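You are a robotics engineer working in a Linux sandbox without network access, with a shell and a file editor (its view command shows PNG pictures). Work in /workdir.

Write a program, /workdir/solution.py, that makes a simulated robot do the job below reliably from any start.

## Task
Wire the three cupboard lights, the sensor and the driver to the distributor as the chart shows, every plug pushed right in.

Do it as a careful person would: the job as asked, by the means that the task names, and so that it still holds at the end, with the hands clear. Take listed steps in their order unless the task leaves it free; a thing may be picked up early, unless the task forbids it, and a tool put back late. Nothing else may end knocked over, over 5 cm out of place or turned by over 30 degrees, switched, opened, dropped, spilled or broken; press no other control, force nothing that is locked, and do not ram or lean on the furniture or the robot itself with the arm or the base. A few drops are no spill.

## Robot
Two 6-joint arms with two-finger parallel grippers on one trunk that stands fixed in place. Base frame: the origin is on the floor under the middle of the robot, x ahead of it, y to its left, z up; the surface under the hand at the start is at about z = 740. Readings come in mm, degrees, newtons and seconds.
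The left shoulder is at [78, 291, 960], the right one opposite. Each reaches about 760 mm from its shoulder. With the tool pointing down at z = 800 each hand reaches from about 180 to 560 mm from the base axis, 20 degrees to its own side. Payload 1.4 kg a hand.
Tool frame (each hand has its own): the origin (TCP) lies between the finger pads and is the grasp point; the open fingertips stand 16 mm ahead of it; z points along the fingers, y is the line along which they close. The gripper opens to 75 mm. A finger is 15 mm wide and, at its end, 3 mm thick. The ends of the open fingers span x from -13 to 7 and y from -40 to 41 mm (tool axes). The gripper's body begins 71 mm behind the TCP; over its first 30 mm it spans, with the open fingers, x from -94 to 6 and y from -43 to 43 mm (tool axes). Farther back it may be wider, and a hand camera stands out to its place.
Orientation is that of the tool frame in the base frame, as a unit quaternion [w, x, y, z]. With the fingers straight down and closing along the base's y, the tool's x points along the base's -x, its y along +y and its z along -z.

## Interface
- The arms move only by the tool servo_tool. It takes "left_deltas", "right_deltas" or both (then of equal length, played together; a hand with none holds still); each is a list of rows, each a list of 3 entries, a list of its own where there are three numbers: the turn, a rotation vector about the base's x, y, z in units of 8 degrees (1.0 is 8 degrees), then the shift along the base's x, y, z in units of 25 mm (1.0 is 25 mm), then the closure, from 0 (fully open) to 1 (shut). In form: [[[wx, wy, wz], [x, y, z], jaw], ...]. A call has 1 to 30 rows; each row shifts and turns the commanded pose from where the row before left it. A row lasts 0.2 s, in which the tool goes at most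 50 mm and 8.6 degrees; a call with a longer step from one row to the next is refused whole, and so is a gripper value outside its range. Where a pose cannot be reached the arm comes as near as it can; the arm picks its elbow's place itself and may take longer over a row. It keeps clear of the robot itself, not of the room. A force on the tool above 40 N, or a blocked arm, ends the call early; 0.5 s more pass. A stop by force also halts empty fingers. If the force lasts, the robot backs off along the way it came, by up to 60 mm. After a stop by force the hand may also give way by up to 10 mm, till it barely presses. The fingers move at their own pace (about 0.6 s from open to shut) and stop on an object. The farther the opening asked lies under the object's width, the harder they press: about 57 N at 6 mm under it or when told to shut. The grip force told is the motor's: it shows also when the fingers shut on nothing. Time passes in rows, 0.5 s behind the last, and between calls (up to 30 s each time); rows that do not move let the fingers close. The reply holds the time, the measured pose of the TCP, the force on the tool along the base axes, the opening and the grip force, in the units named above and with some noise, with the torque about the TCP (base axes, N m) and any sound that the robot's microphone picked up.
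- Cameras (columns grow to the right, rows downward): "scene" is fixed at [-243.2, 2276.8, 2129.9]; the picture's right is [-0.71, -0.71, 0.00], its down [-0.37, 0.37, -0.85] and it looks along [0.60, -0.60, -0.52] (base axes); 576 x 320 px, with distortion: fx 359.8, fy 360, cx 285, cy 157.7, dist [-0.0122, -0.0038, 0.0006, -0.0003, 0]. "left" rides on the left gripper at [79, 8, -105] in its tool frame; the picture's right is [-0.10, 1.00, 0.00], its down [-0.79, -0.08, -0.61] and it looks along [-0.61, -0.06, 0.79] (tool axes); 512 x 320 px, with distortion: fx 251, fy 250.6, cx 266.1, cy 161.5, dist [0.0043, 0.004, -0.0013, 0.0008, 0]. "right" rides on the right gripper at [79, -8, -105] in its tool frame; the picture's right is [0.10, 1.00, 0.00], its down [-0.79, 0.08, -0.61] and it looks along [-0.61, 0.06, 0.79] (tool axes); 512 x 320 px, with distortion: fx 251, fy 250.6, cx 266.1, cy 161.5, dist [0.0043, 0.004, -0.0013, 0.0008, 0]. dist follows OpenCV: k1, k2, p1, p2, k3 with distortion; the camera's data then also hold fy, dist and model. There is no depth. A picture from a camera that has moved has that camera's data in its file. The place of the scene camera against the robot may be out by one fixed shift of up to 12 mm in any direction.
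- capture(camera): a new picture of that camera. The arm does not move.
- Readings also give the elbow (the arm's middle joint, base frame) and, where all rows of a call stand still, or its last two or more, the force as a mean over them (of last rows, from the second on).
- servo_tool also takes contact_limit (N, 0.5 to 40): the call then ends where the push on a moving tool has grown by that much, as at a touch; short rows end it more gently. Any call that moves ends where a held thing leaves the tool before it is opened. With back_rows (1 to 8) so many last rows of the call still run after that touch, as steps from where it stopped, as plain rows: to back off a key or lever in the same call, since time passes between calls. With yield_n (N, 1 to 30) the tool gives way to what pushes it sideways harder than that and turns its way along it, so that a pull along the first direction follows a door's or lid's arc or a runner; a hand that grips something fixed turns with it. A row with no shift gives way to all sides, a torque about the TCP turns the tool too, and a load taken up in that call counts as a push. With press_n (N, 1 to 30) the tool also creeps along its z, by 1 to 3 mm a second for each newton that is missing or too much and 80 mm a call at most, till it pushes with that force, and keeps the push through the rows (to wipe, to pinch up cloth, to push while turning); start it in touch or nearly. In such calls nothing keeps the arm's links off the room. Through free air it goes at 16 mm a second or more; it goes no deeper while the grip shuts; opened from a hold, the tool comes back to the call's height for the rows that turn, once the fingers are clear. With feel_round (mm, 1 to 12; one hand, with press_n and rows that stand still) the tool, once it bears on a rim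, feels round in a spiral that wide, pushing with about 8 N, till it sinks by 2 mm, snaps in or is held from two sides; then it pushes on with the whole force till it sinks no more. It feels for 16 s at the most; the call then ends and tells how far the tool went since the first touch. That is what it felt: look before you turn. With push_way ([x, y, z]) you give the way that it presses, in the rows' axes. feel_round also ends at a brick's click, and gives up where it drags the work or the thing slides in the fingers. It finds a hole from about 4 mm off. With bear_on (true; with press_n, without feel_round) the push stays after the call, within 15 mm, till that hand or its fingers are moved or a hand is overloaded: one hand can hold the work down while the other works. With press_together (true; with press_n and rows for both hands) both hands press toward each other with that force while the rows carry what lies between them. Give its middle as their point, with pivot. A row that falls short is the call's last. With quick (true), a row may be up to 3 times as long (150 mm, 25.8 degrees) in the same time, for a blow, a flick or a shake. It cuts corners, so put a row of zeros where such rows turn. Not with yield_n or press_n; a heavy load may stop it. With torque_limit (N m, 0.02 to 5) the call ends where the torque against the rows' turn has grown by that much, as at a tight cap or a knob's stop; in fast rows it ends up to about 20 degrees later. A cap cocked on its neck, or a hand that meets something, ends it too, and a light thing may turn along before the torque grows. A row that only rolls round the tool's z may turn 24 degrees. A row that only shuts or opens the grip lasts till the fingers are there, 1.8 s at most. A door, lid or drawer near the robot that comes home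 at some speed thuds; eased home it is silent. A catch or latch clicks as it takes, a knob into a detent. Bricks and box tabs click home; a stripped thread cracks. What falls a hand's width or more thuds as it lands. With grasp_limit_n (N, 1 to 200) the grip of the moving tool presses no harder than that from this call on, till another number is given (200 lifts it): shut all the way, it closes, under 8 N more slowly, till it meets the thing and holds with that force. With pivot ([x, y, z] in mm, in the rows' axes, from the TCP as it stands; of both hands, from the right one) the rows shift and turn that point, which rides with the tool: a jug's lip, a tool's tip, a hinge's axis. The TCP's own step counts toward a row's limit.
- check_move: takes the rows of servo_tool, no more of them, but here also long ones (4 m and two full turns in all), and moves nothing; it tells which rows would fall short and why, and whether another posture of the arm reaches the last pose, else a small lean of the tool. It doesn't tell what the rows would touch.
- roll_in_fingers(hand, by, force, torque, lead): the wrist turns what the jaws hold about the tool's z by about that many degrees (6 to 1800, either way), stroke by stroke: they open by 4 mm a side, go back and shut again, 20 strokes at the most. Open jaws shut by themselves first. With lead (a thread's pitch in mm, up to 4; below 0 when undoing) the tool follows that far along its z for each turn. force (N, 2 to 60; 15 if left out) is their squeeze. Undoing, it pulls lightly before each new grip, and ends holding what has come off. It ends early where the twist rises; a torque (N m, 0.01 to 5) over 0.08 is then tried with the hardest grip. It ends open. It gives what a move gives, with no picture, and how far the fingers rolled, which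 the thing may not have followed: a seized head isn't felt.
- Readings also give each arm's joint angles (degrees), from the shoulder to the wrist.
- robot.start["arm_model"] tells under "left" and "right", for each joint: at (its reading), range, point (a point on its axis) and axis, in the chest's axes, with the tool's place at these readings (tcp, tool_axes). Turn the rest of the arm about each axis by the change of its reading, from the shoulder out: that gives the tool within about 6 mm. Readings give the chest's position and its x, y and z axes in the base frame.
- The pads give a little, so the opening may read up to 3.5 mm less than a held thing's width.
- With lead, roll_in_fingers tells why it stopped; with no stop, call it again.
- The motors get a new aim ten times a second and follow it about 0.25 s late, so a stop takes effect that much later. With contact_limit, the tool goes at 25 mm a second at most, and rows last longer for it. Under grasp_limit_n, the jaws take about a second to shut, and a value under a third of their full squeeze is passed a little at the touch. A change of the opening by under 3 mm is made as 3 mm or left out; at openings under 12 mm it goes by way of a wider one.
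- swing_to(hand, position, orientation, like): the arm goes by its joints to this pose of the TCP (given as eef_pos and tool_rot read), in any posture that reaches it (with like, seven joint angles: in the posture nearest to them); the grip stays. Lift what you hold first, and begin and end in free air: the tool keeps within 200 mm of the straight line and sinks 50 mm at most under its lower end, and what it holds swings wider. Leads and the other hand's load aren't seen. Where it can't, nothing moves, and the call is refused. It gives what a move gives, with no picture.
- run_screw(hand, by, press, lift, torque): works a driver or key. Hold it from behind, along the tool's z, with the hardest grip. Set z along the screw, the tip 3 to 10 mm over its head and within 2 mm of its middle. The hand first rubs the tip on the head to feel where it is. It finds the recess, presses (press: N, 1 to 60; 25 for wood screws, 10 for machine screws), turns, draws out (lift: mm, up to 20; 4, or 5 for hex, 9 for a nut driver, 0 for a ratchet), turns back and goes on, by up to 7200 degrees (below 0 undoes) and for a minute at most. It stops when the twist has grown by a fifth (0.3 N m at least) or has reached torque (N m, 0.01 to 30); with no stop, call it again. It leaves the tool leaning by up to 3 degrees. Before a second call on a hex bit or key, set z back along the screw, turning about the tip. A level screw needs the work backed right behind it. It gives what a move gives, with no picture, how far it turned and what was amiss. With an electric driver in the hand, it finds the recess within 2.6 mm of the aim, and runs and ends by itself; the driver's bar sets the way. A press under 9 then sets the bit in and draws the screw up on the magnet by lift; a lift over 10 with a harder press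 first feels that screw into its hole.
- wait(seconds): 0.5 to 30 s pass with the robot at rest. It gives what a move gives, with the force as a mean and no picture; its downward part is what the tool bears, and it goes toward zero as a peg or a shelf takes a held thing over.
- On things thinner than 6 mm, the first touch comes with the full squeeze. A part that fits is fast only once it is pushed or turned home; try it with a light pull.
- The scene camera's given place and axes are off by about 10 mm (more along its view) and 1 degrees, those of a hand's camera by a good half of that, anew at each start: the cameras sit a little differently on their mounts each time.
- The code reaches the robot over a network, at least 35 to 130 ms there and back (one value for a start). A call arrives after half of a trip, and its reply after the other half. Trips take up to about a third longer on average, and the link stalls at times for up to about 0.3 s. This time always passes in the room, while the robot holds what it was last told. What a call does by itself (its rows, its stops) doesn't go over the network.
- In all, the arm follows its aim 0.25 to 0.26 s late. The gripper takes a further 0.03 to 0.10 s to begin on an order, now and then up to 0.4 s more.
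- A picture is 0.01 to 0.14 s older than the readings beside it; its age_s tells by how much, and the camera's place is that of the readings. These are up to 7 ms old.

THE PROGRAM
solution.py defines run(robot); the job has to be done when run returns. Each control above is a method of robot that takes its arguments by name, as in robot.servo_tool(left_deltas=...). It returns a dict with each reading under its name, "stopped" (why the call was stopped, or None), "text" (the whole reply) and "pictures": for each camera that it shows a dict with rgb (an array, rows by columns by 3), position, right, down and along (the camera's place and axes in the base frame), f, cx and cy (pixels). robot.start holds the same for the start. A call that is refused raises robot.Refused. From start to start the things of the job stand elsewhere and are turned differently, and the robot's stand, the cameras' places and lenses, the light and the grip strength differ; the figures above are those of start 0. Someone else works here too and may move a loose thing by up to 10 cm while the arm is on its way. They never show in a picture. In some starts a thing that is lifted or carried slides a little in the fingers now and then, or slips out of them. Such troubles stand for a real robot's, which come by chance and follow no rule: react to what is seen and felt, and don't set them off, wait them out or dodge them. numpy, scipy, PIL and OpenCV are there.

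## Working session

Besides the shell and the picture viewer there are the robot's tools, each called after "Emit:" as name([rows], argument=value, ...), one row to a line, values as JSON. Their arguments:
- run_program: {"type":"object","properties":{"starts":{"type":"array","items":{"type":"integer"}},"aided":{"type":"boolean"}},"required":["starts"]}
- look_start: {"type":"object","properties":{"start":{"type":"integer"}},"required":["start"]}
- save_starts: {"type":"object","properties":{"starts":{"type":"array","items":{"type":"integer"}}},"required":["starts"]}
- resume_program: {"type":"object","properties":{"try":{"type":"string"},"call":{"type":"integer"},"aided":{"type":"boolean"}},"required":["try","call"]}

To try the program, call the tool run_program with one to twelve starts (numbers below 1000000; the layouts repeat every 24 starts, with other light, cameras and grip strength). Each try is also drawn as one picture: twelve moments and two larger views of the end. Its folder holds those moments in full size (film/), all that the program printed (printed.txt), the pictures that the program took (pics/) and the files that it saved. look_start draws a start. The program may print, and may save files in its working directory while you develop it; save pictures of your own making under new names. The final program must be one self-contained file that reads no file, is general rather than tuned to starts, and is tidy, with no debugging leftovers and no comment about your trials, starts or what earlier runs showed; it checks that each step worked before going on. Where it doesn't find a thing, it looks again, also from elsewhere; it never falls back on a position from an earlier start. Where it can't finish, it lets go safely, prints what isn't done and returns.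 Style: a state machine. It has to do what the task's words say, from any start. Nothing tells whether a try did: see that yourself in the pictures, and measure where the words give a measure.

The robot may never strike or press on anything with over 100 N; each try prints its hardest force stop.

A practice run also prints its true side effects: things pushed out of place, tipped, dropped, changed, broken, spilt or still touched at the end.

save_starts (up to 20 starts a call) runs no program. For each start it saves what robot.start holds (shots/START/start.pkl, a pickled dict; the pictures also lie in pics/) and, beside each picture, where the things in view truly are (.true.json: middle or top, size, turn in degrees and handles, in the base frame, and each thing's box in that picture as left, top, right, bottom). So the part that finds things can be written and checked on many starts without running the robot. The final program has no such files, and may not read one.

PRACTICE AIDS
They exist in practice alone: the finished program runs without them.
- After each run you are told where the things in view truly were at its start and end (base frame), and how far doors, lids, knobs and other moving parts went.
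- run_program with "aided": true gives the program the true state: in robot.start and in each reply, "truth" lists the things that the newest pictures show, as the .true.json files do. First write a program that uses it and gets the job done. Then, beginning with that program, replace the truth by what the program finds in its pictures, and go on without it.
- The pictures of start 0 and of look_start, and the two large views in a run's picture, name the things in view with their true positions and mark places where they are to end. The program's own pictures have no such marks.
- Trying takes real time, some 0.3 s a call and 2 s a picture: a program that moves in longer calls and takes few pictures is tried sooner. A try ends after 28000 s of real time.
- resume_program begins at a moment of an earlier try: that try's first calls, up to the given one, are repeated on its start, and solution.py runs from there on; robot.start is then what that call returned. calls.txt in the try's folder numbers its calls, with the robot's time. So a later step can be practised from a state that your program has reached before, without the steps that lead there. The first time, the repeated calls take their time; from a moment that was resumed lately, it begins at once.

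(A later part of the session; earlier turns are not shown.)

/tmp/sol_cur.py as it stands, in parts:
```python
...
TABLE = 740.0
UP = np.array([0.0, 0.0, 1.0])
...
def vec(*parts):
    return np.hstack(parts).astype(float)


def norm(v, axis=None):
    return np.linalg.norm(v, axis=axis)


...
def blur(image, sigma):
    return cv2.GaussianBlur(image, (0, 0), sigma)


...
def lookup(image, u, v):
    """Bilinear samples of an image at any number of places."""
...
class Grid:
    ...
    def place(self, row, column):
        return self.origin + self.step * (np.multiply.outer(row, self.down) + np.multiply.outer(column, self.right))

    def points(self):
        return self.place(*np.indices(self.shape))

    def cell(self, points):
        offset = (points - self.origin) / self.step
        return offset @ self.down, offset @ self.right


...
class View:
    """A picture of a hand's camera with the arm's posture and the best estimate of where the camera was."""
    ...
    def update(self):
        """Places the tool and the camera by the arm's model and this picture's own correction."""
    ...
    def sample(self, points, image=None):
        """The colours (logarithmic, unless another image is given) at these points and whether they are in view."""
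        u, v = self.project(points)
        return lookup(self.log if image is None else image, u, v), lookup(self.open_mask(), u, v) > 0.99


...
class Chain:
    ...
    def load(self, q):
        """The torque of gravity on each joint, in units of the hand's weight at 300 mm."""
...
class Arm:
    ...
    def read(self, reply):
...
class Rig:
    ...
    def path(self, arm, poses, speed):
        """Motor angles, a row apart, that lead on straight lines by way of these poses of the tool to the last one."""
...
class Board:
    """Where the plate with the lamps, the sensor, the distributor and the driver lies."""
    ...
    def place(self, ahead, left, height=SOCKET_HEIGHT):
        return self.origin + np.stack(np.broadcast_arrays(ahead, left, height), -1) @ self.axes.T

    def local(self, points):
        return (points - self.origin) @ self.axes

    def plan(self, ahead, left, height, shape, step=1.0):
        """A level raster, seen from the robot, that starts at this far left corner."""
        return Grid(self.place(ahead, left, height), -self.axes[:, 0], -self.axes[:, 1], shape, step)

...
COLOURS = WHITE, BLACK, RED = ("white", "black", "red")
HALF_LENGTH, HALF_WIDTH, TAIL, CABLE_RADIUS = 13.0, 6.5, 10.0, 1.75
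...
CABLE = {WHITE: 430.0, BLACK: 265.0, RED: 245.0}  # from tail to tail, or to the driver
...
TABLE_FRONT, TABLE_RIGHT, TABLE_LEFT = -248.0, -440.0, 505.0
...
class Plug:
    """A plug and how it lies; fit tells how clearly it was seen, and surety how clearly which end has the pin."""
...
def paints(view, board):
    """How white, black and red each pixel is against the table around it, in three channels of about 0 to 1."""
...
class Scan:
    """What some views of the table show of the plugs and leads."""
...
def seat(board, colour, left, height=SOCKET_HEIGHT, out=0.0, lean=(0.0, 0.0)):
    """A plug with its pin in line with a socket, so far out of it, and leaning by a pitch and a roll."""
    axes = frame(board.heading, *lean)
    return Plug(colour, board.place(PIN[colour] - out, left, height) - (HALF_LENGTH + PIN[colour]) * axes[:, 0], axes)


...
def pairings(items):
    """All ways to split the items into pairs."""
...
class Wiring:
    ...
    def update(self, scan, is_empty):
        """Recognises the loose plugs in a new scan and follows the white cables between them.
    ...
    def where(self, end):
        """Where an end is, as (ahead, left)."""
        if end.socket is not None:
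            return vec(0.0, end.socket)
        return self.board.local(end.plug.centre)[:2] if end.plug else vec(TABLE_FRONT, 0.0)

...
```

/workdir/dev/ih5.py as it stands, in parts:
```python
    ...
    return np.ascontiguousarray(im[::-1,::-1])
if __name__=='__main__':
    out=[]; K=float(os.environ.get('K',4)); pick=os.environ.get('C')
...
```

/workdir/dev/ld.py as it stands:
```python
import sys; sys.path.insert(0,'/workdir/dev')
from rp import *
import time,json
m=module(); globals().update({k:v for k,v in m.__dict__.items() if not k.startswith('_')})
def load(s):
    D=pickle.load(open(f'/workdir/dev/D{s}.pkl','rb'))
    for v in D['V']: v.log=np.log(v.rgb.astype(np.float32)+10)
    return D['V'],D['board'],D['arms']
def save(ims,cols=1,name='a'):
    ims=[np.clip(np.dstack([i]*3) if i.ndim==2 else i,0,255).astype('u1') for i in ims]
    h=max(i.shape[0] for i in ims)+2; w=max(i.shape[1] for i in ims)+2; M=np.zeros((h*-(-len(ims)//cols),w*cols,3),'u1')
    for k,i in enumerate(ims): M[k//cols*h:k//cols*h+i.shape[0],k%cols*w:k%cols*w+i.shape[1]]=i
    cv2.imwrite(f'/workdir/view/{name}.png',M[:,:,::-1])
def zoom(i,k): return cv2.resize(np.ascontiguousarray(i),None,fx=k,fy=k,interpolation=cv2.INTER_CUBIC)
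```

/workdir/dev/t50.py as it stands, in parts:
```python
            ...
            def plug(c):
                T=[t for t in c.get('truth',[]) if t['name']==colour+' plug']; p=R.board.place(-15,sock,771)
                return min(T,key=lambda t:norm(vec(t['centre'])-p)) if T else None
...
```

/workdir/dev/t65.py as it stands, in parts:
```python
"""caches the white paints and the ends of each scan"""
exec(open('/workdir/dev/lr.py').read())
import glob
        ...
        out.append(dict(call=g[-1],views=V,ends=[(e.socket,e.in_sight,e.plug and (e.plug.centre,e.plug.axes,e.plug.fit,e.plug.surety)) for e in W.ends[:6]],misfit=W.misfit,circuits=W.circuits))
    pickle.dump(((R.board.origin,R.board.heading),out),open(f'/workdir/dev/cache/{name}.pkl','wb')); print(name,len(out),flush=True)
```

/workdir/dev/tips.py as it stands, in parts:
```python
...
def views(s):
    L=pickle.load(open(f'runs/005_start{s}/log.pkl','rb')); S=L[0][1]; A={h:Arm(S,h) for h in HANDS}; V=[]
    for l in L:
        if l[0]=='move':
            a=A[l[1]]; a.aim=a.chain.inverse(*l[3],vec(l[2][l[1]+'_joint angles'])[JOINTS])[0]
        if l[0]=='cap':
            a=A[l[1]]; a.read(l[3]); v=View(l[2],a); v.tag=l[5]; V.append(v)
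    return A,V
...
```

```bash
cd /workdir; cat > dev/t66.py <<'E'
exec(open('/workdir/dev/lr.py').read())
import glob
def cached(name):
    b,scans=pickle.load(open(f'/workdir/dev/cache/{name}.pkl','rb')); return Board(*b),scans
def scan_of(board,c):
    S=Scan.__new__(Scan); S.board=board; S.views=[]; S.paints={}
    for d in c['views']:
        v=View.__new__(View); v.__dict__.update(eye=d['eye'],axes=d['axes'],lens=d['lens'],dist=d['dist'])
        v._open=np.unpackbits(d['mask']).reshape(320,512).astype('f4'); S.views.append(v); S.paints[v]=(cv2.imdecode(d['paint'],1).astype('f4')-25)/200
    return S
def plugs_of(board,c):
    return [seat(board,WHITE,s) if s is not None else Plug(WHITE,*p) if ok else None for s,ok,p in c['ends']]
P=dict(sharp=2.0,step=1.5,dz=3.0,top=44.0,lift=14.0,bend=22.0,high=0.006,keep=1500,coarse=600)
def volume(S,colour=WHITE):
    k=COLOURS.index(colour); imgs={v:np.clip(blur(np.ascontiguousarray(S.paints[v][...,k]),0.7)/0.7,0,1)[...,None] for v in S.views}
    class W:
        def __init__(s,v): s.v=v; s.eye=v.eye
    grid=S.board.plan(20.0,TABLE_LEFT,TABLE+2.0,(int(290/P['step']),int(945/P['step'])),P['step']); pts=grid.points().astype('f4'); L=[]
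    for h in np.arange(0,P['top'],P['dz']):
        total,weights,best=0.0,1e-12,0.0; q=pts+np.float32(h*UP)
        for v in S.views:
            val,seen=v.sample(q,imgs[v][...,0]); off=v.eye-q; quality=seen*np.maximum(200*off[...,2]/(off**2).sum(-1),0); w=quality**P['sharp']
            total,weights,best=total+val*w,weights+w,np.maximum(best,quality)
        L.append(np.where(best>0.2,1-total/weights,0.6))
    return grid,np.float32(L)
def trace3(vol,start,way,length,paths=False):
    """start and way in mm in the raster's frame (row, column, height)"""
    count=round(length/6.0); step=length/count
    turn,lift=[a.ravel() for a in np.meshgrid([-26,-13,-4.5,0,4.5,13,26],[-P['lift'],0,P['lift']])]
    price=(turn**2+lift**2)/P['bend']**2; turn,lift=np.tan(np.radians(turn)),np.tan(np.radians(lift))
    ends,ways,costs=np.float32([start]),np.float32([way]),np.zeros(1,'f4'); H=[]; nz,nr,nc=vol.shape; flat=vol.reshape(-1,nc)
    def lack(p): return lookup(flat,p[:,1]/P['step'],np.clip(p[:,0]/P['step'],0,nr-1)+nr*np.clip(np.round(p[:,2]/P['dz']),0,nz-1))
    for i in range(count):
        side=np.cross(UP,ways); side/=norm(side,1)[:,None]+1e-6; up=np.cross(ways,side)
        new=ways[:,None]+turn[:,None]*side[:,None]+lift[:,None]*up[:,None]
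        new[...,2]=np.maximum(new[...,2],-ends[:,None,2]/step); new/=norm(new,2)[...,None]
        mid,ends=[(ends[:,None]+new*part*step).reshape(-1,3) for part in (0.5,1.0)]
        costs=(costs[:,None]+price).ravel()+lack(mid)+lack(ends)+P['high']*ends[:,2]*min(i/20,2); ways=new.reshape(-1,3)
        order=costs.argsort()[:12000]
        def first(a,b,c,n):
            cells=np.round(np.c_[ends[order]/[a,a,b],ways[order]/c])@[1,1e3,1e6,1e8,1e10,1e12]
            return order[np.sort(np.unique(cells,return_index=True)[1])[:n]]
        keep=np.union1d(first(2.5,3.0,0.18,P['keep']),first(6,9.0,0.5,P['coarse'])) if P['coarse'] else first(2.5,3.0,0.18,P['keep'])
        ends,ways,costs=ends[keep],ways[keep],costs[keep]
        if paths: H.append((ends,keep//len(turn)))
    return ends,ways,costs,H
def tail3(grid,plug):
    a,b=[vec(*np.multiply(grid.cell(q),grid.step),max(q[2]-grid.origin[2],0)) for q in (plug.place(-HALF_LENGTH-TAIL-k) for k in (0.,1.))]
    return a,b-a
def misfits3(grid,vol,plugs,rows=None,paths=False):
    T=[tail3(grid,p) for p in plugs]; C=np.full((len(T),len(T)),np.nan); Pa={}
    for k in rows if rows is not None else range(len(T)):
        ends,ways,costs,H=trace3(vol,*T[k],CABLE[WHITE],paths)
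        for j,(t,w) in enumerate(T):
            miss=ends-t; along=miss@w; c=costs+(along/4)**2+((miss**2).sum(1)-along**2)/3**2+(np.degrees(np.arccos(np.clip(-ways@w,-1,1)))/15)**2
            C[k,j]=c.min()
            if paths:
                i=c.argmin(); p=[]
                for e,par in H[::-1]: p.append(e[i]); i=par[i]
                Pa[k,j]=np.array(p)
    return C,Pa
def draw(vol,Pa,C,label,cols=(60,470)):
    im=np.dstack([255*(1-vol[:4].min(0))*0.6+0*(1-vol.min(0))]*3); im[...,2]=np.maximum(im[...,2],255*np.clip(1-vol.min(0),0,1)**3*0.8); im=zoom(im.clip(0,255).astype('u1'),2)
    for k in {k for k,_ in Pa}:
        c=np.where(np.arange(len(C))==k,1e9,C[k]); j=c.argmin(); p=Pa[k,j]
        for q in p: cv2.circle(im,(int(q[1]/P['step']*2+.5),int(q[0]/P['step']*2+.5)),1+int(q[2]/10),[(255,0,0),(0,255,0),(255,255,0),(0,255,255),(255,0,255),(255,128,0)][k],1)
    im=np.ascontiguousarray(im[:,2*cols[0]:2*cols[1]]); cv2.putText(im,label,(2,14),0,.5,(255,255,0)); return im
if __name__=='__main__' and len(sys.argv)>1 and sys.argv[0].endswith('t66.py'):
    np.set_printoptions(precision=0,suppress=True,linewidth=200); out=[]
    for a in sys.argv[1:]:
        name,*calls=a.split(':'); board,scans=cached(os.path.basename(glob.glob(f'/workdir/dev/cache/*{name}.pkl')[0])[:-4])
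        for call in map(int,calls):
            c=[c for c in scans if c['call']<=call][-1]; S=scan_of(board,c); pl=plugs_of(board,c); idx=[k for k,p in enumerate(pl) if p]; pl=[pl[k] for k in idx]
            t=time.time(); grid,vol=volume(S); t1=time.time(); C,Pa=misfits3(grid,vol,pl,paths=True)
            print(name,c['call'],round(t1-t,1),round(time.time()-t1,1),[board.local(p.centre)[:2].round().tolist() for p in pl]); print(np.minimum(C,200))
            out.append(draw(vol,{k:v for k,v in Pa.items() if c['ends'][idx[k[0]]][0] in (48,-16) or os.environ.get('ALL')},C,f"{name} {c['call']}"))
    save(out,2)
E
python3 dev/t66.py 260:323:686:932 277:262:438:891
```

```text
260 323 1.1 2.5 [[-142.0, 369.0], [-13.0, 48.0], [-147.0, 411.0], [-151.0, -64.0], [-45.0, 362.0], [-13.0, -16.0]]
[[200. 200. 200. 200. 200. 200.]
 [200. 200. 200. 200.  36. 200.]
 [200. 200. 200.  18. 200. 200.]
 [ 99. 200.  20. 200. 200. 200.]
 [200. 200. 200. 200. 200.  54.]
 [200. 200. 200. 200.  52. 200.]]
260 686 1.2 2.6 [[-139.0, 370.0], [-13.0, 48.0], [-13.0, -48.0], [-13.0, -223.0], [-48.0, 367.0], [-13.0, -16.0]]
[[200. 200.  85. 200. 200.  34.]
 [200. 200. 200. 200.  35. 200.]
 [200. 200. 200.  25. 200. 200.]
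 [200. 200.  24. 200. 200.  86.]
 [200. 200. 123. 200. 200.  52.]
 [ 29. 200. 200. 200.  53. 200.]]
260 932 0.9 2.5 [[-13.0, 213.0], [-13.0, 48.0], [-13.0, -48.0], [-13.0, -223.0], [-13.0, 297.0], [-13.0, -16.0]]
[[200. 200. 103. 200. 200.  39.]
 [200. 200. 200. 200.  52. 200.]
 [200. 200. 200.  25. 200. 200.]
 [200. 200.  24. 200. 200.  88.]
 [200. 200. 141. 200. 200.  65.]
 [ 39. 200. 200. 200. 200. 200.]]
277 262 0.8 2.4 [[-197.0, 338.0], [-207.0, -136.0], [-13.0, -16.0], [-40.0, 361.0], [-20.0, 349.0], [-13.0, 48.0]]
[[200.   8. 200. 200. 200. 200.]
 [  9. 200. 200. 200. 200. 200.]
 [200. 200. 200.  24.  98. 200.]
 [200. 200.  27. 200. 200. 200.]
 [200. 200.  77. 200. 200.  48.]
 [200. 200. 200.  38. 103. 200.]]
277 438 0.9 2.6 [[-13.0, -48.0], [-13.0, -223.0], [-13.0, -16.0], [-36.0, 358.0], [-7.0, -243.0], [-13.0, 48.0]]
[[200.  23. 200. 200. 200. 200.]
 [ 22. 200.  78. 200. 200. 200.]
 [200. 200. 200.  22. 200. 200.]
 [ 84. 200.  24. 200. 200.  44.]
 [200. 200. 200. 200. 200. 200.]
 [200. 200. 200.  34. 200. 200.]]
277 891 1.0 2.6 [[-13.0, -48.0], [-13.0, -223.0], [-13.0, -16.0], [-13.0, 297.0], [-13.0, 213.0], [-13.0, 48.0]]
[[200.  22. 200. 200. 200. 200.]
 [ 21. 200.  88. 200. 200. 200.]
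 [200. 200. 200. 200.  22. 200.]
 [200. 200. 200. 200. 200.  38.]
 [ 82. 200.  22. 200. 200. 200.]
 [200. 200. 200.  35. 200. 200.]]
```

View /workdir/view/a.png

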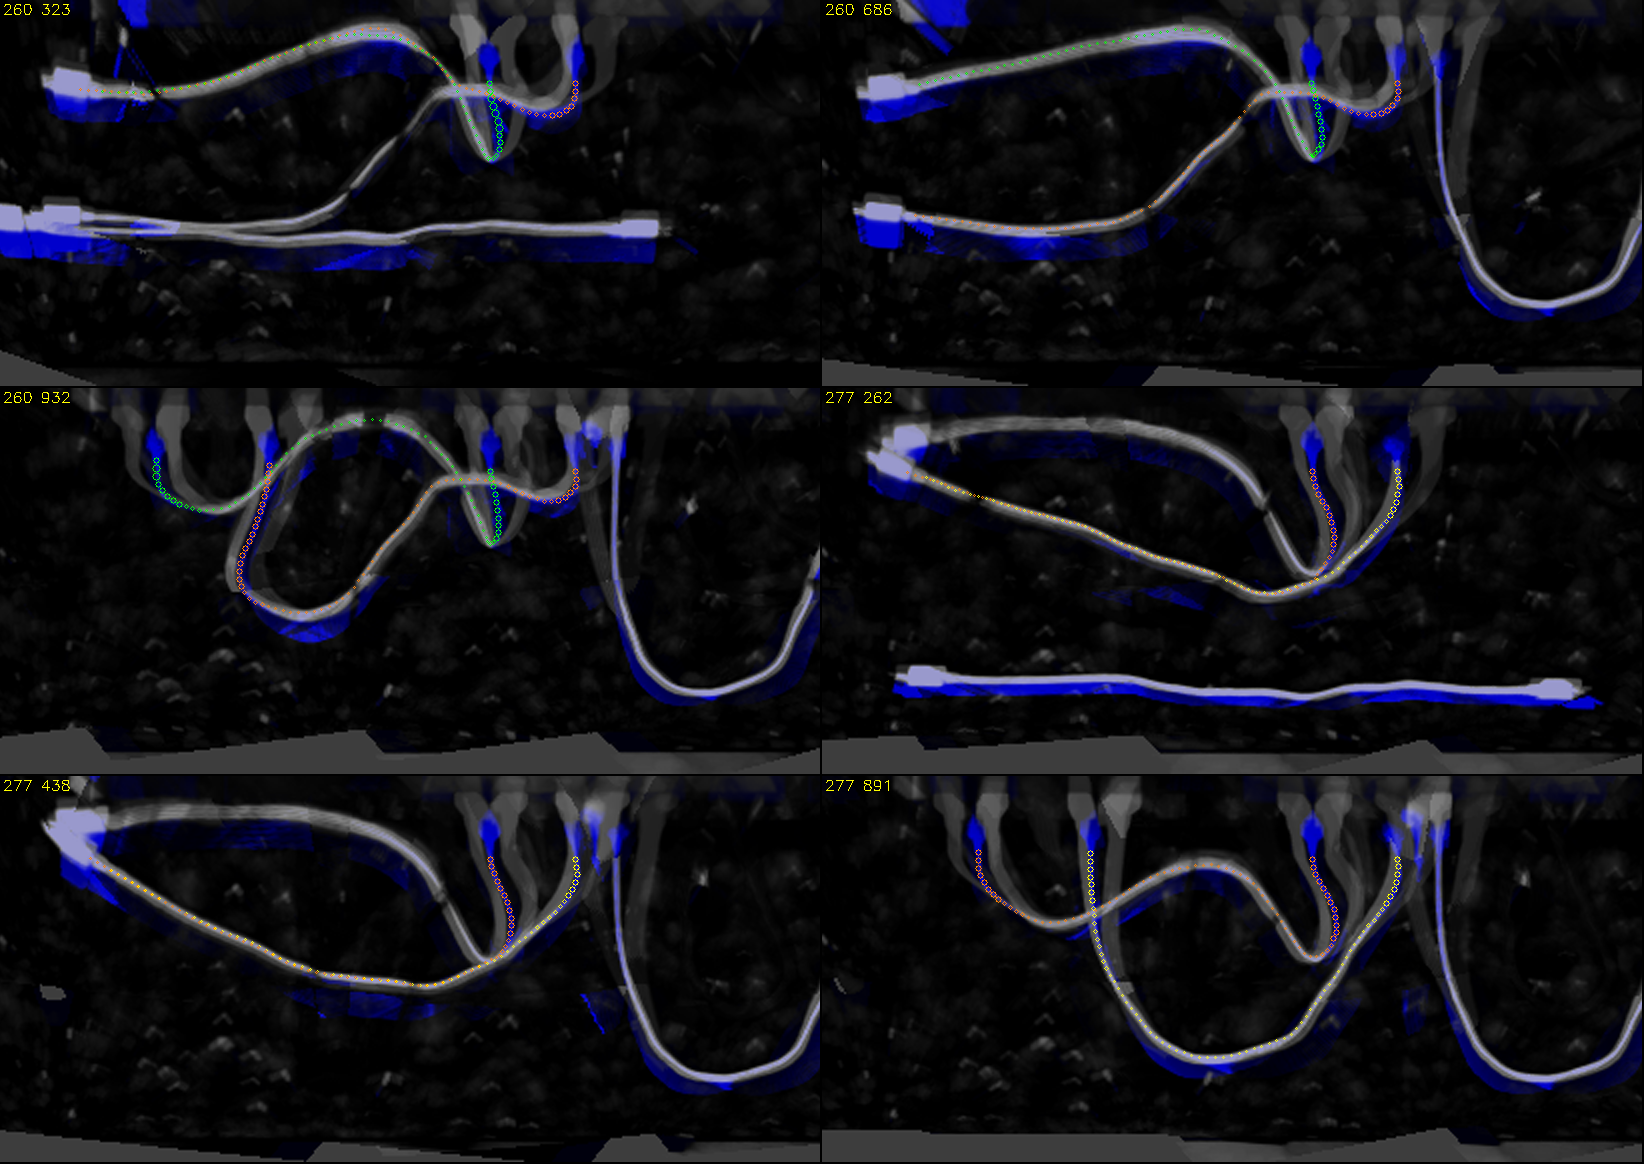

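```bash
cd /workdir; cat > dev/t67.py <<'E'
exec(open('/workdir/dev/t66.py').read())
def sweep(vol,start,way,length,marks=6):
    """states at the end of each sixth"""
    count=72; step=length/count
    turn,lift=[a.ravel() for a in np.meshgrid([-26,-13,-4.5,0,4.5,13,26],[-P['lift'],0,P['lift']])]
    price=(turn**2+lift**2)/P['bend']**2; turn,lift=np.tan(np.radians(turn)),np.tan(np.radians(lift))
    ends,ways,costs=np.float32([start]),np.float32([way]),np.zeros(1,'f4'); H=[(ends,ways,costs)]; nz,nr,nc=vol.shape; flat=vol.reshape(-1,nc)
    def lack(p): return lookup(flat,p[:,1]/P['step'],np.clip(p[:,0]/P['step'],0,nr-1)+nr*np.clip(np.round(p[:,2]/P['dz']),0,nz-1))
    for i in range(count):
        side=np.cross(UP,ways); side/=norm(side,1)[:,None]+1e-6; up=np.cross(ways,side)
        new=ways[:,None]+turn[:,None]*side[:,None]+lift[:,None]*up[:,None]
        new[...,2]=np.maximum(new[...,2],-ends[:,None,2]/step); new/=norm(new,2)[...,None]
        mid,ends=[(ends[:,None]+new*part*step).reshape(-1,3) for part in (0.5,1.0)]
        costs=(costs[:,None]+price).ravel()+lack(mid)+lack(ends)+P['high']*ends[:,2]; ways=new.reshape(-1,3)
        order=costs.argsort()[:12000]
        def first(a,b,c,n):
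            cells=np.round(np.c_[ends[order]/[a,a,b],ways[order]/c])@[1,1e3,1e6,1e8,1e10,1e12]
            return order[np.sort(np.unique(cells,return_index=True)[1])[:n]]
        keep=np.union1d(first(2.5,3.0,0.18,P['keep']),first(6,9.0,0.5,P['coarse'])) if P['coarse'] else first(2.5,3.0,0.18,P['keep'])
        ends,ways,costs=ends[keep],ways[keep],costs[keep]
        if (i+1)%(count//marks)==0: H.append((ends,ways,costs))
    return H
from scipy.spatial.distance import cdist
def joint(A,B):
    return [ (cdist(np.c_[a[0]/P.get('pos',3.0),a[1]/0.26],np.c_[b[0]/P.get('pos',3.0),-b[1]/0.26],'sqeuclidean')+a[2][:,None]+b[2]).min() for a,b in zip(A,B[::-1])]
def matrix(board,c):
    S=scan_of(board,c); pl=plugs_of(board,c); grid,vol=volume(S); H=[p and sweep(vol,*tail3(grid,p),CABLE[WHITE]) for p in pl]
    C=np.full((6,6,7),np.nan)
    for i,j in itertools.combinations(range(6),2):
        if H[i] and H[j]: C[i,j]=joint(H[i],H[j]); C[j,i]=C[i,j,::-1]
    return C
if sys.argv[0].endswith('t67.py'):
    P.update(json.loads(os.environ.get('P','{}'))); tag=os.environ.get('TAG','a')
    for f in sorted(sum((glob.glob(f'/workdir/dev/cache/{p}.pkl') for p in sys.argv[1:]),[])):
        name=os.path.basename(f)[:-4]; board,scans=cached(name); res={}; last=None; rep=0; t=time.time()
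        for c in scans:
            pl=plugs_of(board,c); key=np.array([p.centre if p else np.zeros(3) for p in pl])
            rep=rep+1 if last is not None and abs(key-last).max()<8 else 0; last=key
            if rep<2: res[c['call']]=matrix(board,c)
        os.makedirs(f'/workdir/dev/res{tag}',exist_ok=True); pickle.dump(res,open(f'/workdir/dev/res{tag}/{name}.pkl','wb')); print(name,len(res),round((time.time()-t)/max(len(res),1),1),flush=True)
E
cat > dev/t68.py <<'E'
"""t68.py TAG: single-scan pairings against the program's belief"""
exec(open('/workdir/dev/t66.py').read())
np.set_printoptions(precision=0,suppress=True,linewidth=200); W=float(os.environ.get('W',70)); tot=[0,0,0]; TRUE=[]; FALSE=[]
for f in sorted(glob.glob(f'/workdir/dev/res{sys.argv[1]}/*.pkl')):
    name=os.path.basename(f)[:-4]; res=pickle.load(open(f,'rb')); board,scans=cached(name)
    if not scans: continue
    final=scans[-1]; so=[e[0] for e in final['ends']]
    belief=min(pairings(list(range(6))),key=lambda ps: sum(final['misfit'][p]-1000*any({so[p[0]],so[p[1]]}==set(c) for c in final['circuits']) for p in ps)); line=[]
    for c in scans:
        if c['call'] not in res: continue
        C=np.minimum(np.nan_to_num(res[c['call']].min(2),nan=0.7*W),W); s=[e[0] for e in c['ends']]; terms=[t for t,_ in c['circuits']]
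        ok=[ps for ps in pairings(list(range(6))) if not any(s[a] in terms and s[b] in terms for a,b in ps)]
        cost=lambda ps: sum(C[p] for p in ps); mg=min(cost(ps) for ps in ok if ps!=belief)-cost(belief)
        line.append(f"{c['call']}/{sum(x is not None for x in s)}{'?'*np.isnan(res[c['call']][:,:,0]).all(1).sum()}:{mg:.0f}" if mg<float(os.environ.get('SHOW',25)) else f"{mg:.0f}"); tot[0 if mg<0 else 1 if mg<25 else 2]+=1
        TRUE+=[C[p] for p in belief]
    print(name[-3:],' '.join(line))
print(tot,np.percentile(TRUE,[10,50,75,90,95]))
E
export OMP_NUM_THREADS=1 OPENBLAS_NUM_THREADS=1; (python3 dev/t67.py '053_*' '041_*' > /tmp/c1.txt 2>&1 & python3 dev/t67.py '032_*' '033_*' > /tmp/c2.txt 2>&1; wait); python3 dev/t68.py a
```

```text
Still running in the background as job /tmp/bash_jobs.1000/8e5c7432ee13 (pid 13122).
```

```bash
cat /tmp/bash_jobs.1000/8e5c7432ee13/stdout /tmp/bash_jobs.1000/8e5c7432ee13/stderr; tail -3 /tmp/c1.txt
```

```text
193 113 105 72 73 29 26 73 69 67 46
194 55 55 97 97 100 48 49 50 49 45 48 45
195 86 75 62 240/2:23 27 318/3:24 26 394/4:8 51 481/6:9 581/6:7
196 75 91 41 219/2:0 251/2:0 303/3:0 353/4:0 384/4:0 456/5:0 509/6:0 836/6:0
198 89/0:8 108/0:7 28 226/1:25 288/2:8 335/3:10 364/3:8 410/4:7 440/4:4 490/5:7 537/6:4 701/6:-0
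199 106 107 84 75 321/3:25 25 75 76 69 70 49
203 82 78 84 77 67 80 378/3:9 408/3:9 78 72
206 88 89 40 233/2:4 282/3:11 316/3:7 367/4:9 396/4:10 458/5:13 503/6:14 656/6:14
207 108 106 55 48 269/3:21 299/3:21 45 46 47 39 37
209 98 95 65 62 76 75 69 67 28 505/6:15 35
211 106 107 57 54 271/3:0 302/3:0 47 49 47 43 49
212 56 79 70 78 74 28 26 387/3:0 26 465/4:23 511/5:4 557/6:-7 659/6:-8
216 112 92 25 237/2:0 289/3:0 321/3:0 50 50 50 42 49
218 60 59 104 103 50 51 51 52 46 49 26
220 86 99 44 46 46 304/3:0 335/3:0 44 48 46 44 36
221 83 90 47 43 315/3:0 347/3:-0 45 47 45 25 30
224 98 95 173/1:15 228/2:8 280/3:6 311/3:7 358/4:5 390/4:6 40 493/6:24 70
225 110 109 105 99 26 26 27 28 28 34 36
227 82 74 81 83 290/3:6 306/3:2 71 61 37 578/6:11 732/6:11
229 65 73 86 251/1:20 300/2:23 348/3:17 380/3:21 425/4:20 461/4:23 549/5:6 599/6:8 36
232 69 68 82 89 287/1??:21 304/1:5 45 42 41 41 51 47 47 48
236 73 88 65 196/1??:-14 213/1:-3 265/2:25 55 57 40 40 505/5:16 554/6:5 819/6:10
237 110 115 69 42 48 47 97 89 79 82 71
239 69 85 89 45 290/1:14 336/2:13 389/3:0 420/3:0 42 47 52 59 76
252 103 110 97 93 41 37 78 89 74 494/6:24 833/6:15
253 57 71 62 41 372/3:0 48 47 66 58 56
254 100 79 48 237/2:-2 286/3:-7 317/3:-9 364/4:-8 394/4:7 459/5:9 511/6:10 615/6:14
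255 111 107 58 46 294/3:0 325/3:22 48 48 47 43 49
371 55 59 26 78 318/3:-2 346/3:-1 418/3:4 44 51 36 32 32 32 774/6:6 26
395 85 80 171/1:25 85 72 82 84 401/3:9 431/3:8 448/3?:12 462/3:10 486/3:6 510/3:0 525/3:1 542/3?:-1 558/3:2 586/3:1 69 51 68 62 74 49 86 45 48 38 66 66
419 81 53 55 81 188/1:11 76 70 59 45 388/3:-2 404/3:0 46 52 32 64 57 55
443 86 79 42 83 309/3:0 336/3:-1 35 31 50 52 52 44 42
256 60 59 75 80 92 41 41 87 84 34 80 88
257 100 86 61 67 49 48 44 39 476/5:2 39 751/6:15
258 111 97 201/1:1 97 297/3:7 328/3:6 377/4:12 408/4:13 458/5:15 27 598/6:10
259 107 107 37 55 272/3:0 301/3:0 48 50 50 46 49
260 88/0:-77 127/0:-85 173/1:-68 201/1:3 218/1:3 289/2:-6 306/2:-7 377/3:-40 394/3:-47 498/3:-43 555/3:-43 622/4:-39 639/4:-41 731/5:-43 776/6:-42 932/6:-38
261 116 114 59 35 329/3:0 359/3:0 49 50 48 50 49
262 108 107 27 52 306/3:0 336/3:0 49 50 46 46 47
264 108 92 55 235/2:0 279/3:0 309/3:0 373/4:0 403/4:0 433/4:0 477/5:0 525/6:0 617/6:0
265 106 108 95 32 32 29 46 419/4:25 26 513/6:5 627/6:22
277 64 74 93 199/1:6 245/2?:15 43 313/3?:0 25 26 408/4:14 438/4:11 457/4?:10 474/4?:-3 510/4:8 529/4?:7 548/4?:8 567/4?:0 586/4?:8 605/4:11 624/4:-1 654/4:-57 704/5:-35 731/5:-38 790/6:-44 891/6:-46
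467 55 63 94 210/1:16 62 52 32 417/3:-1 448/3:0 30 515/4:14 28 28 29 734/4:0 28 806/5:23 896/5:25 40 36
[37, 148, 358] [13. 24. 45. 70. 70.]
053_start265 11 3.8
053_start277 25 4.4
053_start467 20 4.4
```

```bash
cd /workdir; python3 dev/t66.py 196:303 206:282 264:279 254:286 198:335 259:272
```

```text
196 303 1.1 2.5 [[-13.0, -48.0], [-13.0, 48.0], [-186.0, -246.0], [-134.0, 276.0], [-20.0, 250.0], [-13.0, -16.0]]
[[200. 200. 200. 200. 200. 200.]
 [200. 200. 200. 200. 200. 200.]
 [200. 200. 200. 200. 200. 200.]
 [200. 200. 200. 200. 200. 200.]
 [200. 200. 200. 200. 200. 200.]
 [200. 200. 200. 200. 200. 200.]]
206 282 1.2 2.7 [[-72.0, -257.0], [-13.0, -48.0], [-13.0, -16.0], [-14.0, 362.0], [-144.0, 337.0], [-13.0, 48.0]]
[[200.  25.  93. 200. 200. 200.]
 [ 22. 200. 200. 200. 200. 200.]
 [200. 200. 200. 200.  35. 200.]
 [200. 122.  52. 200. 200. 200.]
 [200. 112.  38. 200. 200. 200.]
 [200. 200. 200. 200. 200. 200.]]
264 279 0.9 2.6 [[-13.0, -16.0], [-121.0, 345.0], [-228.0, -238.0], [-13.0, -48.0], [-13.0, 48.0], [-123.0, 233.0]]
[[200. 200. 200. 200. 200. 200.]
 [200. 200. 200. 200. 113. 200.]
 [200. 200. 200. 200. 200. 200.]
 [200. 200. 200. 200. 200. 200.]
 [200. 117. 200. 200. 200. 200.]
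 [200. 200. 200. 200. 200. 200.]]
254 286 0.9 2.5 [[-72.0, -255.0], [-13.0, -48.0], [-13.0, -16.0], [-13.0, 362.0], [-143.0, 335.0], [-13.0, 48.0]]
[[200.  27.  90. 200. 200. 200.]
 [ 23. 200. 200. 200. 200. 200.]
 [200. 200. 200. 200.  48. 200.]
 [200. 114.  47. 200. 200. 200.]
 [200. 134.  51. 200. 200. 200.]
 [200. 200. 200. 200. 200. 200.]]
198 335 0.9 2.6 [[-118.0, 379.0], [-13.0, -16.0], [-90.0, -245.0], [-13.0, -48.0], [-13.0, 48.0], [-35.0, 358.0]]
[[200.  26. 200.  92. 200. 200.]
 [ 25. 200. 200. 200. 200.  27.]
 [200.  94. 200.  20. 200. 200.]
 [200. 200.  15. 200. 200. 200.]
 [ 31. 200. 200. 200. 200.  28.]
 [200.  28. 200. 109.  28. 200.]]
259 272 0.9 2.7 [[-205.0, -300.0], [-13.0, 48.0], [-13.0, -16.0], [-183.0, 348.0], [-13.0, -48.0], [-147.0, 339.0]]
[[ 67. 200. 200. 200. 200. 200.]
 [200. 200. 200. 200. 200. 200.]
 [200. 200. 200.  18. 200. 133.]
 [200. 200.  22. 200.  92. 200.]
 [ 40. 200. 200. 200. 200. 200.]
 [200. 127. 200. 200. 200. 200.]]
```

View /workdir/view/a.png

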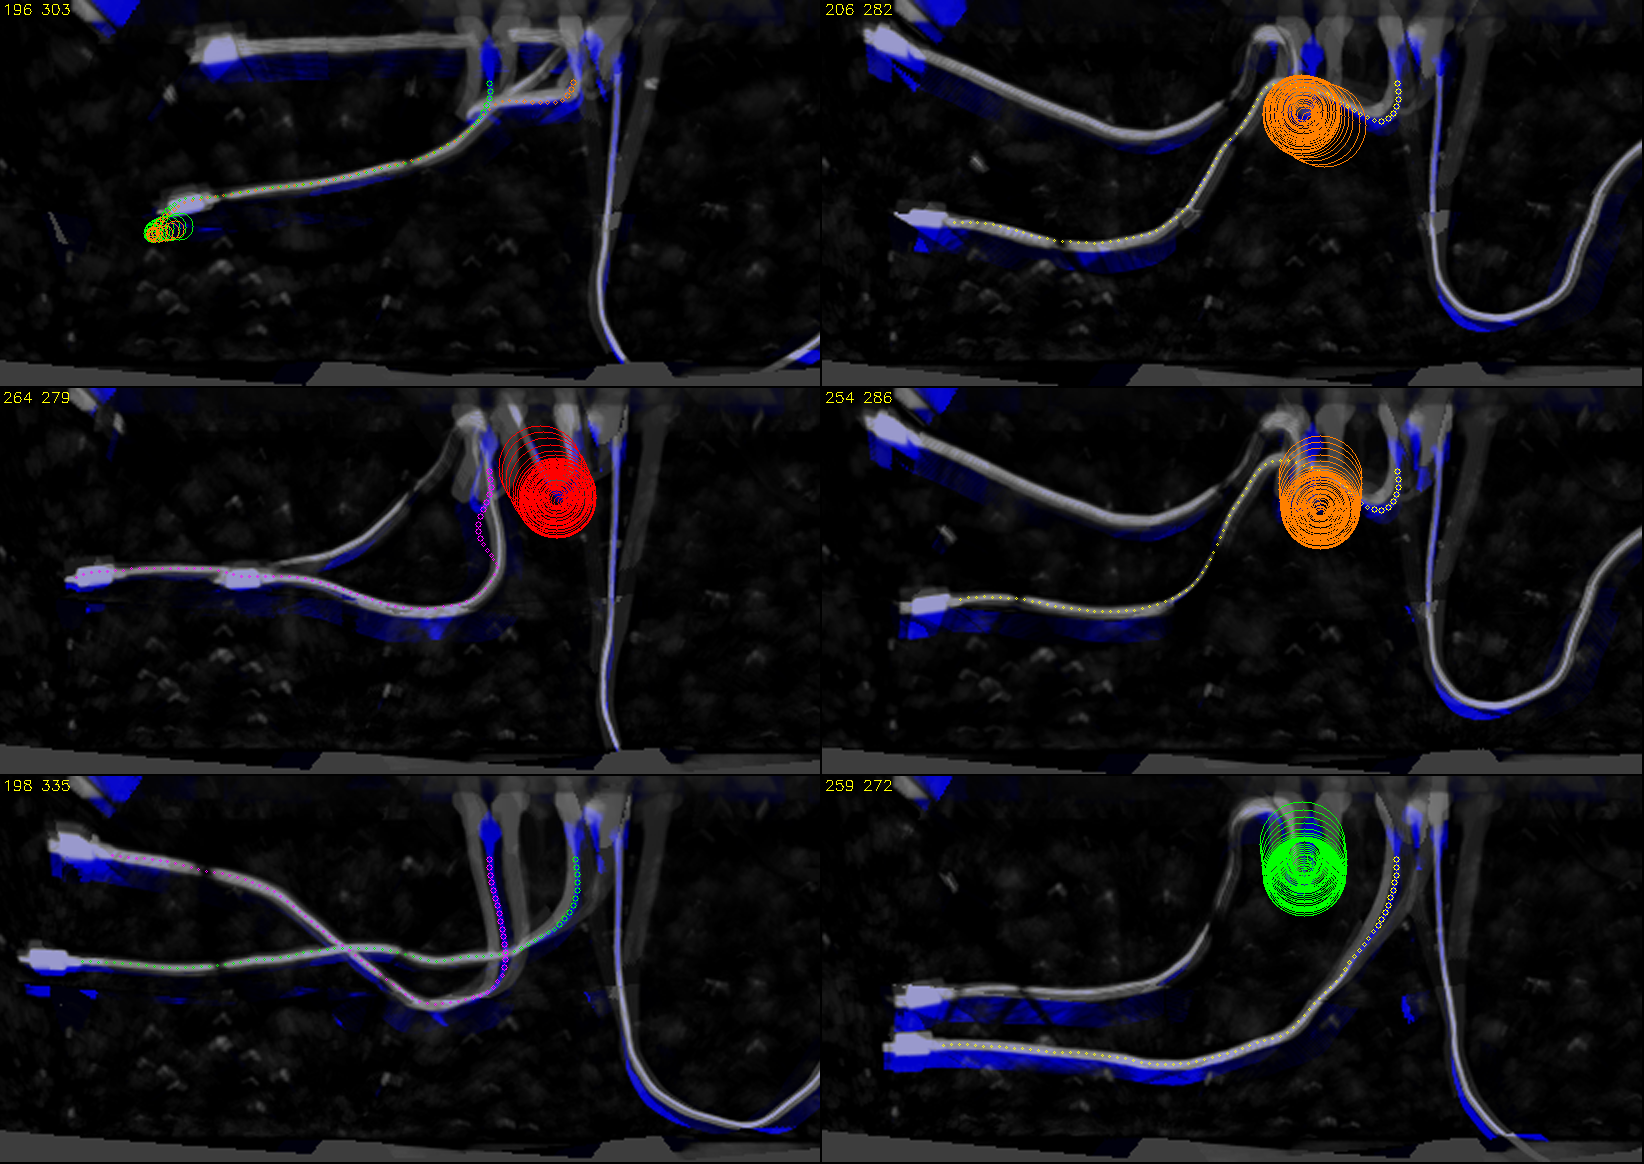

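```bash
cd /workdir; python3 - <<'E'
for f in ('dev/t66.py','dev/t67.py'):
    s=open(f).read()
    s=s.replace("    return grid,np.float32(L)","    return grid,np.float32(L+[np.ones_like(L[0])])").replace("top=44.0","top=50.0")
    open(f,'w').write(s)
E
python3 dev/t66.py 196:303 206:282 264:279 254:286 212:465 259:272
```

```text
196 303 1.2 2.4 [[-13.0, -48.0], [-13.0, 48.0], [-186.0, -246.0], [-134.0, 276.0], [-20.0, 250.0], [-13.0, -16.0]]
[[178. 200. 200. 200. 200. 200.]
 [200. 200. 200. 200. 200. 200.]
 [200. 200. 200. 200. 200. 200.]
 [200. 200. 200. 200. 200. 200.]
 [200. 200. 200. 200. 200. 200.]
 [200. 200. 200. 200. 200. 200.]]
206 282 1.2 2.5 [[-72.0, -257.0], [-13.0, -48.0], [-13.0, -16.0], [-14.0, 362.0], [-144.0, 337.0], [-13.0, 48.0]]
[[200.  25.  93. 200. 200. 200.]
 [ 22. 200. 200. 200. 200. 200.]
 [200. 200. 200. 200.  35. 200.]
 [200. 122.  52. 200. 200. 200.]
 [200.  97.  38. 200. 200. 200.]
 [200. 200. 200. 200. 200. 200.]]
264 279 1.1 2.6 [[-13.0, -16.0], [-121.0, 345.0], [-228.0, -238.0], [-13.0, -48.0], [-13.0, 48.0], [-123.0, 233.0]]
[[200. 200. 200. 200. 200. 200.]
 [200. 200. 200. 200. 119. 200.]
 [200. 200. 200. 200. 200. 200.]
 [200. 200. 200. 123. 200. 200.]
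 [200. 123. 200. 200. 200. 200.]
 [200. 200. 200. 200. 200. 200.]]
254 286 1.0 2.7 [[-72.0, -255.0], [-13.0, -48.0], [-13.0, -16.0], [-13.0, 362.0], [-143.0, 335.0], [-13.0, 48.0]]
[[200.  27.  90. 200. 200. 200.]
 [ 23. 200. 200. 200. 200. 200.]
 [200. 200. 200. 200.  48. 200.]
 [200.  98.  47. 200. 200. 200.]
 [200. 130.  51. 200. 200. 200.]
 [200. 200. 200. 200. 200. 200.]]
212 465 1.0 2.6 [[-13.0, -48.0], [-13.0, -223.0], [-133.0, 310.0], [-13.0, 48.0], [-40.0, 354.0], [-13.0, -16.0]]
[[200.  22. 200. 200. 200. 200.]
 [ 23. 200. 200. 200. 200.  49.]
 [200. 200. 200. 200. 200. 200.]
 [200. 200. 200. 200.  38. 200.]
 [200. 200. 200.  43. 200. 200.]
 [200.  37. 200. 200. 200. 200.]]
259 272 0.9 2.5 [[-205.0, -300.0], [-13.0, 48.0], [-13.0, -16.0], [-183.0, 348.0], [-13.0, -48.0], [-147.0, 339.0]]
[[200. 200. 200. 200. 200. 200.]
 [200. 200. 200. 200. 200. 200.]
 [200. 200. 200.  18. 200. 133.]
 [200. 200.  22. 200.  92. 200.]
 [ 40. 200. 200. 200. 200. 200.]
 [200. 127. 200. 200. 200. 200.]]
```

View /workdir/view/a.png

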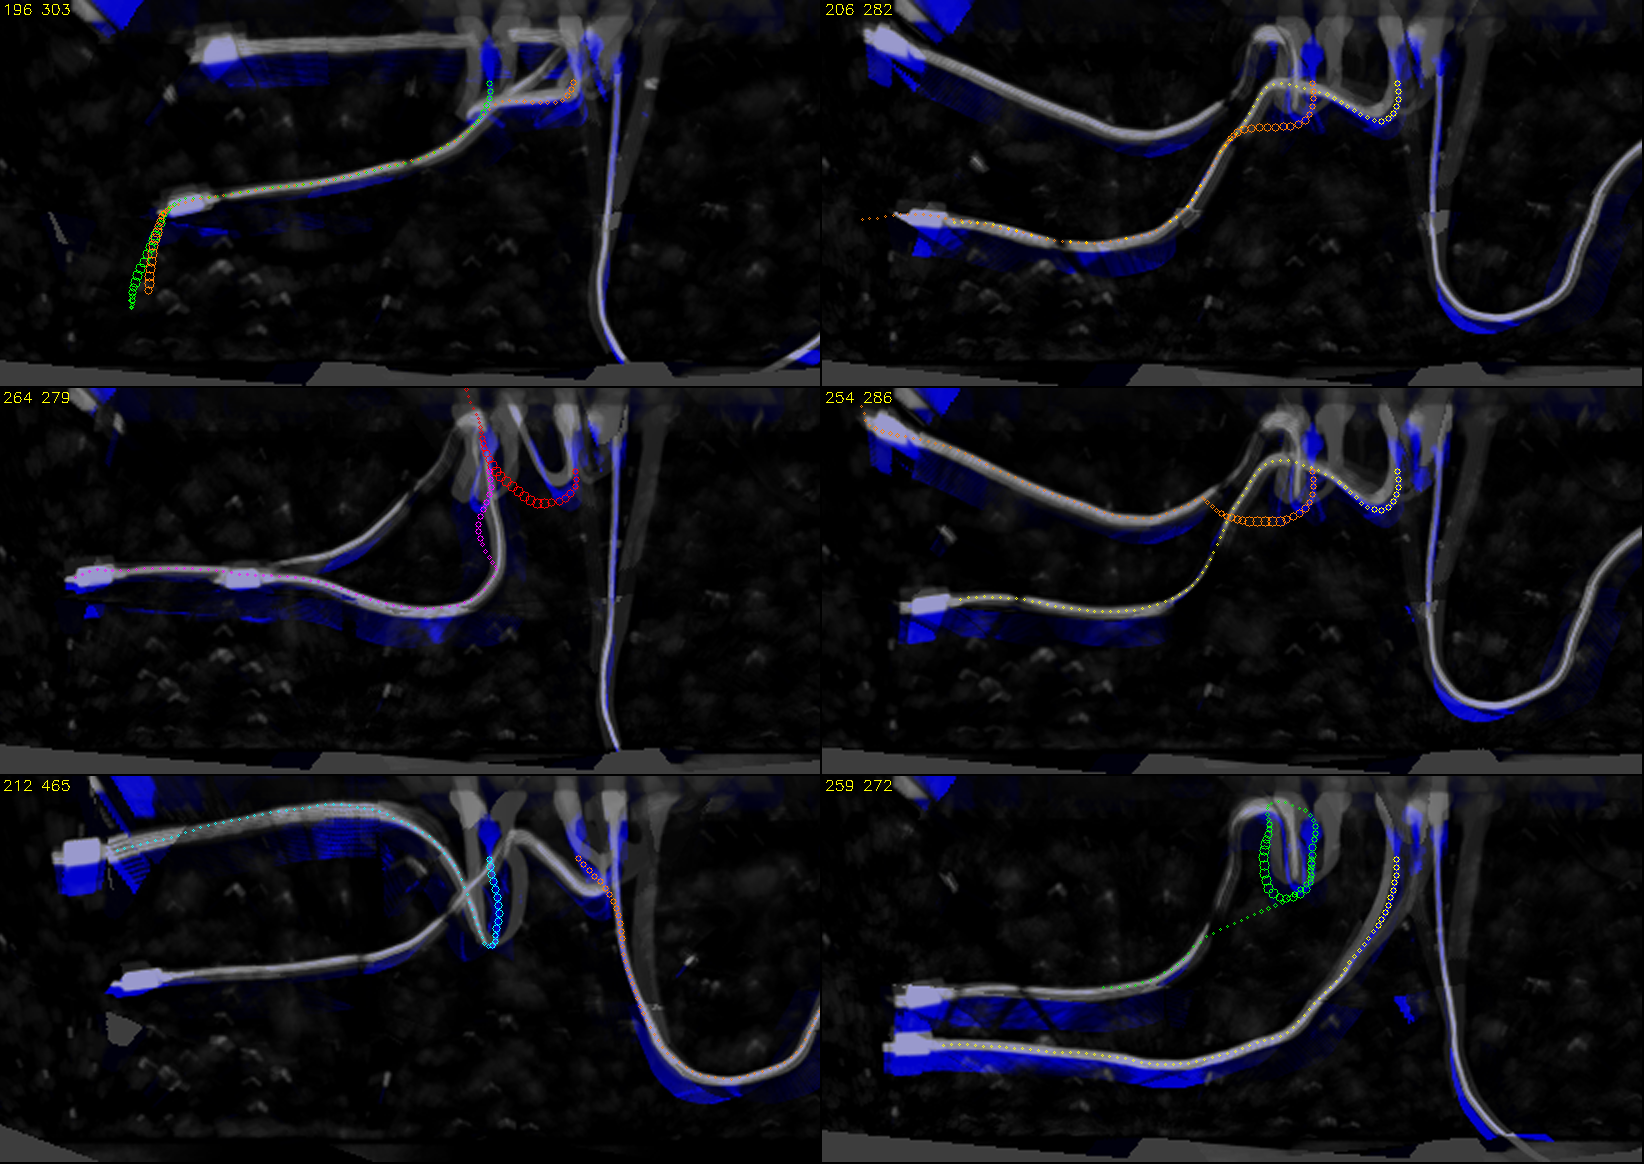

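```bash
cd /workdir; python3 - <<'E'
for f in ('dev/t66.py','dev/t67.py'):
    s=open(f).read()
    s=s.replace("turn,lift=[a.ravel() for a in np.meshgrid([-26,-13,-4.5,0,4.5,13,26],[-P['lift'],0,P['lift']])]","b=np.r_[0,np.outer(P['rings'],np.exp(2j*np.pi*np.arange(8)/8)).ravel()]; turn,lift=b.real,b.imag")
    s=s.replace("lift=14.0,","rings=(6,15,28),").replace("*min(i/20,2)","")
    open(f,'w').write(s)
E
python3 dev/t66.py 196:303 206:282 264:279 254:286 212:465 259:272
```

```text
196 303 1.3 2.7 [[-13.0, -48.0], [-13.0, 48.0], [-186.0, -246.0], [-134.0, 276.0], [-20.0, 250.0], [-13.0, -16.0]]
[[159. 200. 200. 200. 200. 200.]
 [200. 200. 200. 200. 200. 200.]
 [200. 200. 200. 200. 200. 200.]
 [200. 200. 200. 200. 200. 200.]
 [200. 200. 200. 112. 200. 200.]
 [200. 200. 200. 200. 200. 200.]]
206 282 1.4 2.8 [[-72.0, -257.0], [-13.0, -48.0], [-13.0, -16.0], [-14.0, 362.0], [-144.0, 337.0], [-13.0, 48.0]]
[[200.  19.  89. 200. 200. 200.]
 [ 19. 200. 200. 200. 200. 200.]
 [200. 200. 200. 200.  35. 200.]
 [200. 123.  47. 200. 200. 200.]
 [200. 109.  35. 200. 200. 200.]
 [200. 200. 200. 200. 200. 200.]]
264 279 1.1 2.9 [[-13.0, -16.0], [-121.0, 345.0], [-228.0, -238.0], [-13.0, -48.0], [-13.0, 48.0], [-123.0, 233.0]]
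[[200. 200. 200. 200. 200. 200.]
 [200. 200. 200. 200. 127. 200.]
 [200. 200. 200. 200. 200. 200.]
 [200. 200. 200. 119. 200. 200.]
 [200. 118. 200. 200. 200. 200.]
 [200. 200. 200. 200. 200. 200.]]
254 286 1.1 2.8 [[-72.0, -255.0], [-13.0, -48.0], [-13.0, -16.0], [-13.0, 362.0], [-143.0, 335.0], [-13.0, 48.0]]
[[200.  22.  85. 200. 200. 200.]
 [ 22. 200. 200. 200. 200. 200.]
 [200. 200. 200. 200.  48. 200.]
 [200. 118.  42. 200. 200. 200.]
 [200. 139.  52. 200. 200. 200.]
 [200. 200. 200. 200. 200. 200.]]
212 465 1.0 2.7 [[-13.0, -48.0], [-13.0, -223.0], [-133.0, 310.0], [-13.0, 48.0], [-40.0, 354.0], [-13.0, -16.0]]
[[200.  16. 200. 200. 200. 200.]
 [ 17. 200. 200. 200. 200.  44.]
 [200. 200. 200. 200. 200. 200.]
 [200. 200. 200. 200.  39. 200.]
 [200. 200. 200.  38. 200. 200.]
 [200.  34. 200. 200. 200. 200.]]
259 272 1.0 2.7 [[-205.0, -300.0], [-13.0, 48.0], [-13.0, -16.0], [-183.0, 348.0], [-13.0, -48.0], [-147.0, 339.0]]
[[ 87. 200. 200. 200. 200. 200.]
 [200. 200. 200. 200. 200. 200.]
 [200. 200. 200.  17. 200. 148.]
 [200. 200.  17. 200.  90. 200.]
 [200. 200. 200. 200. 200. 200.]
 [200. 133. 200. 200. 200. 200.]]
```

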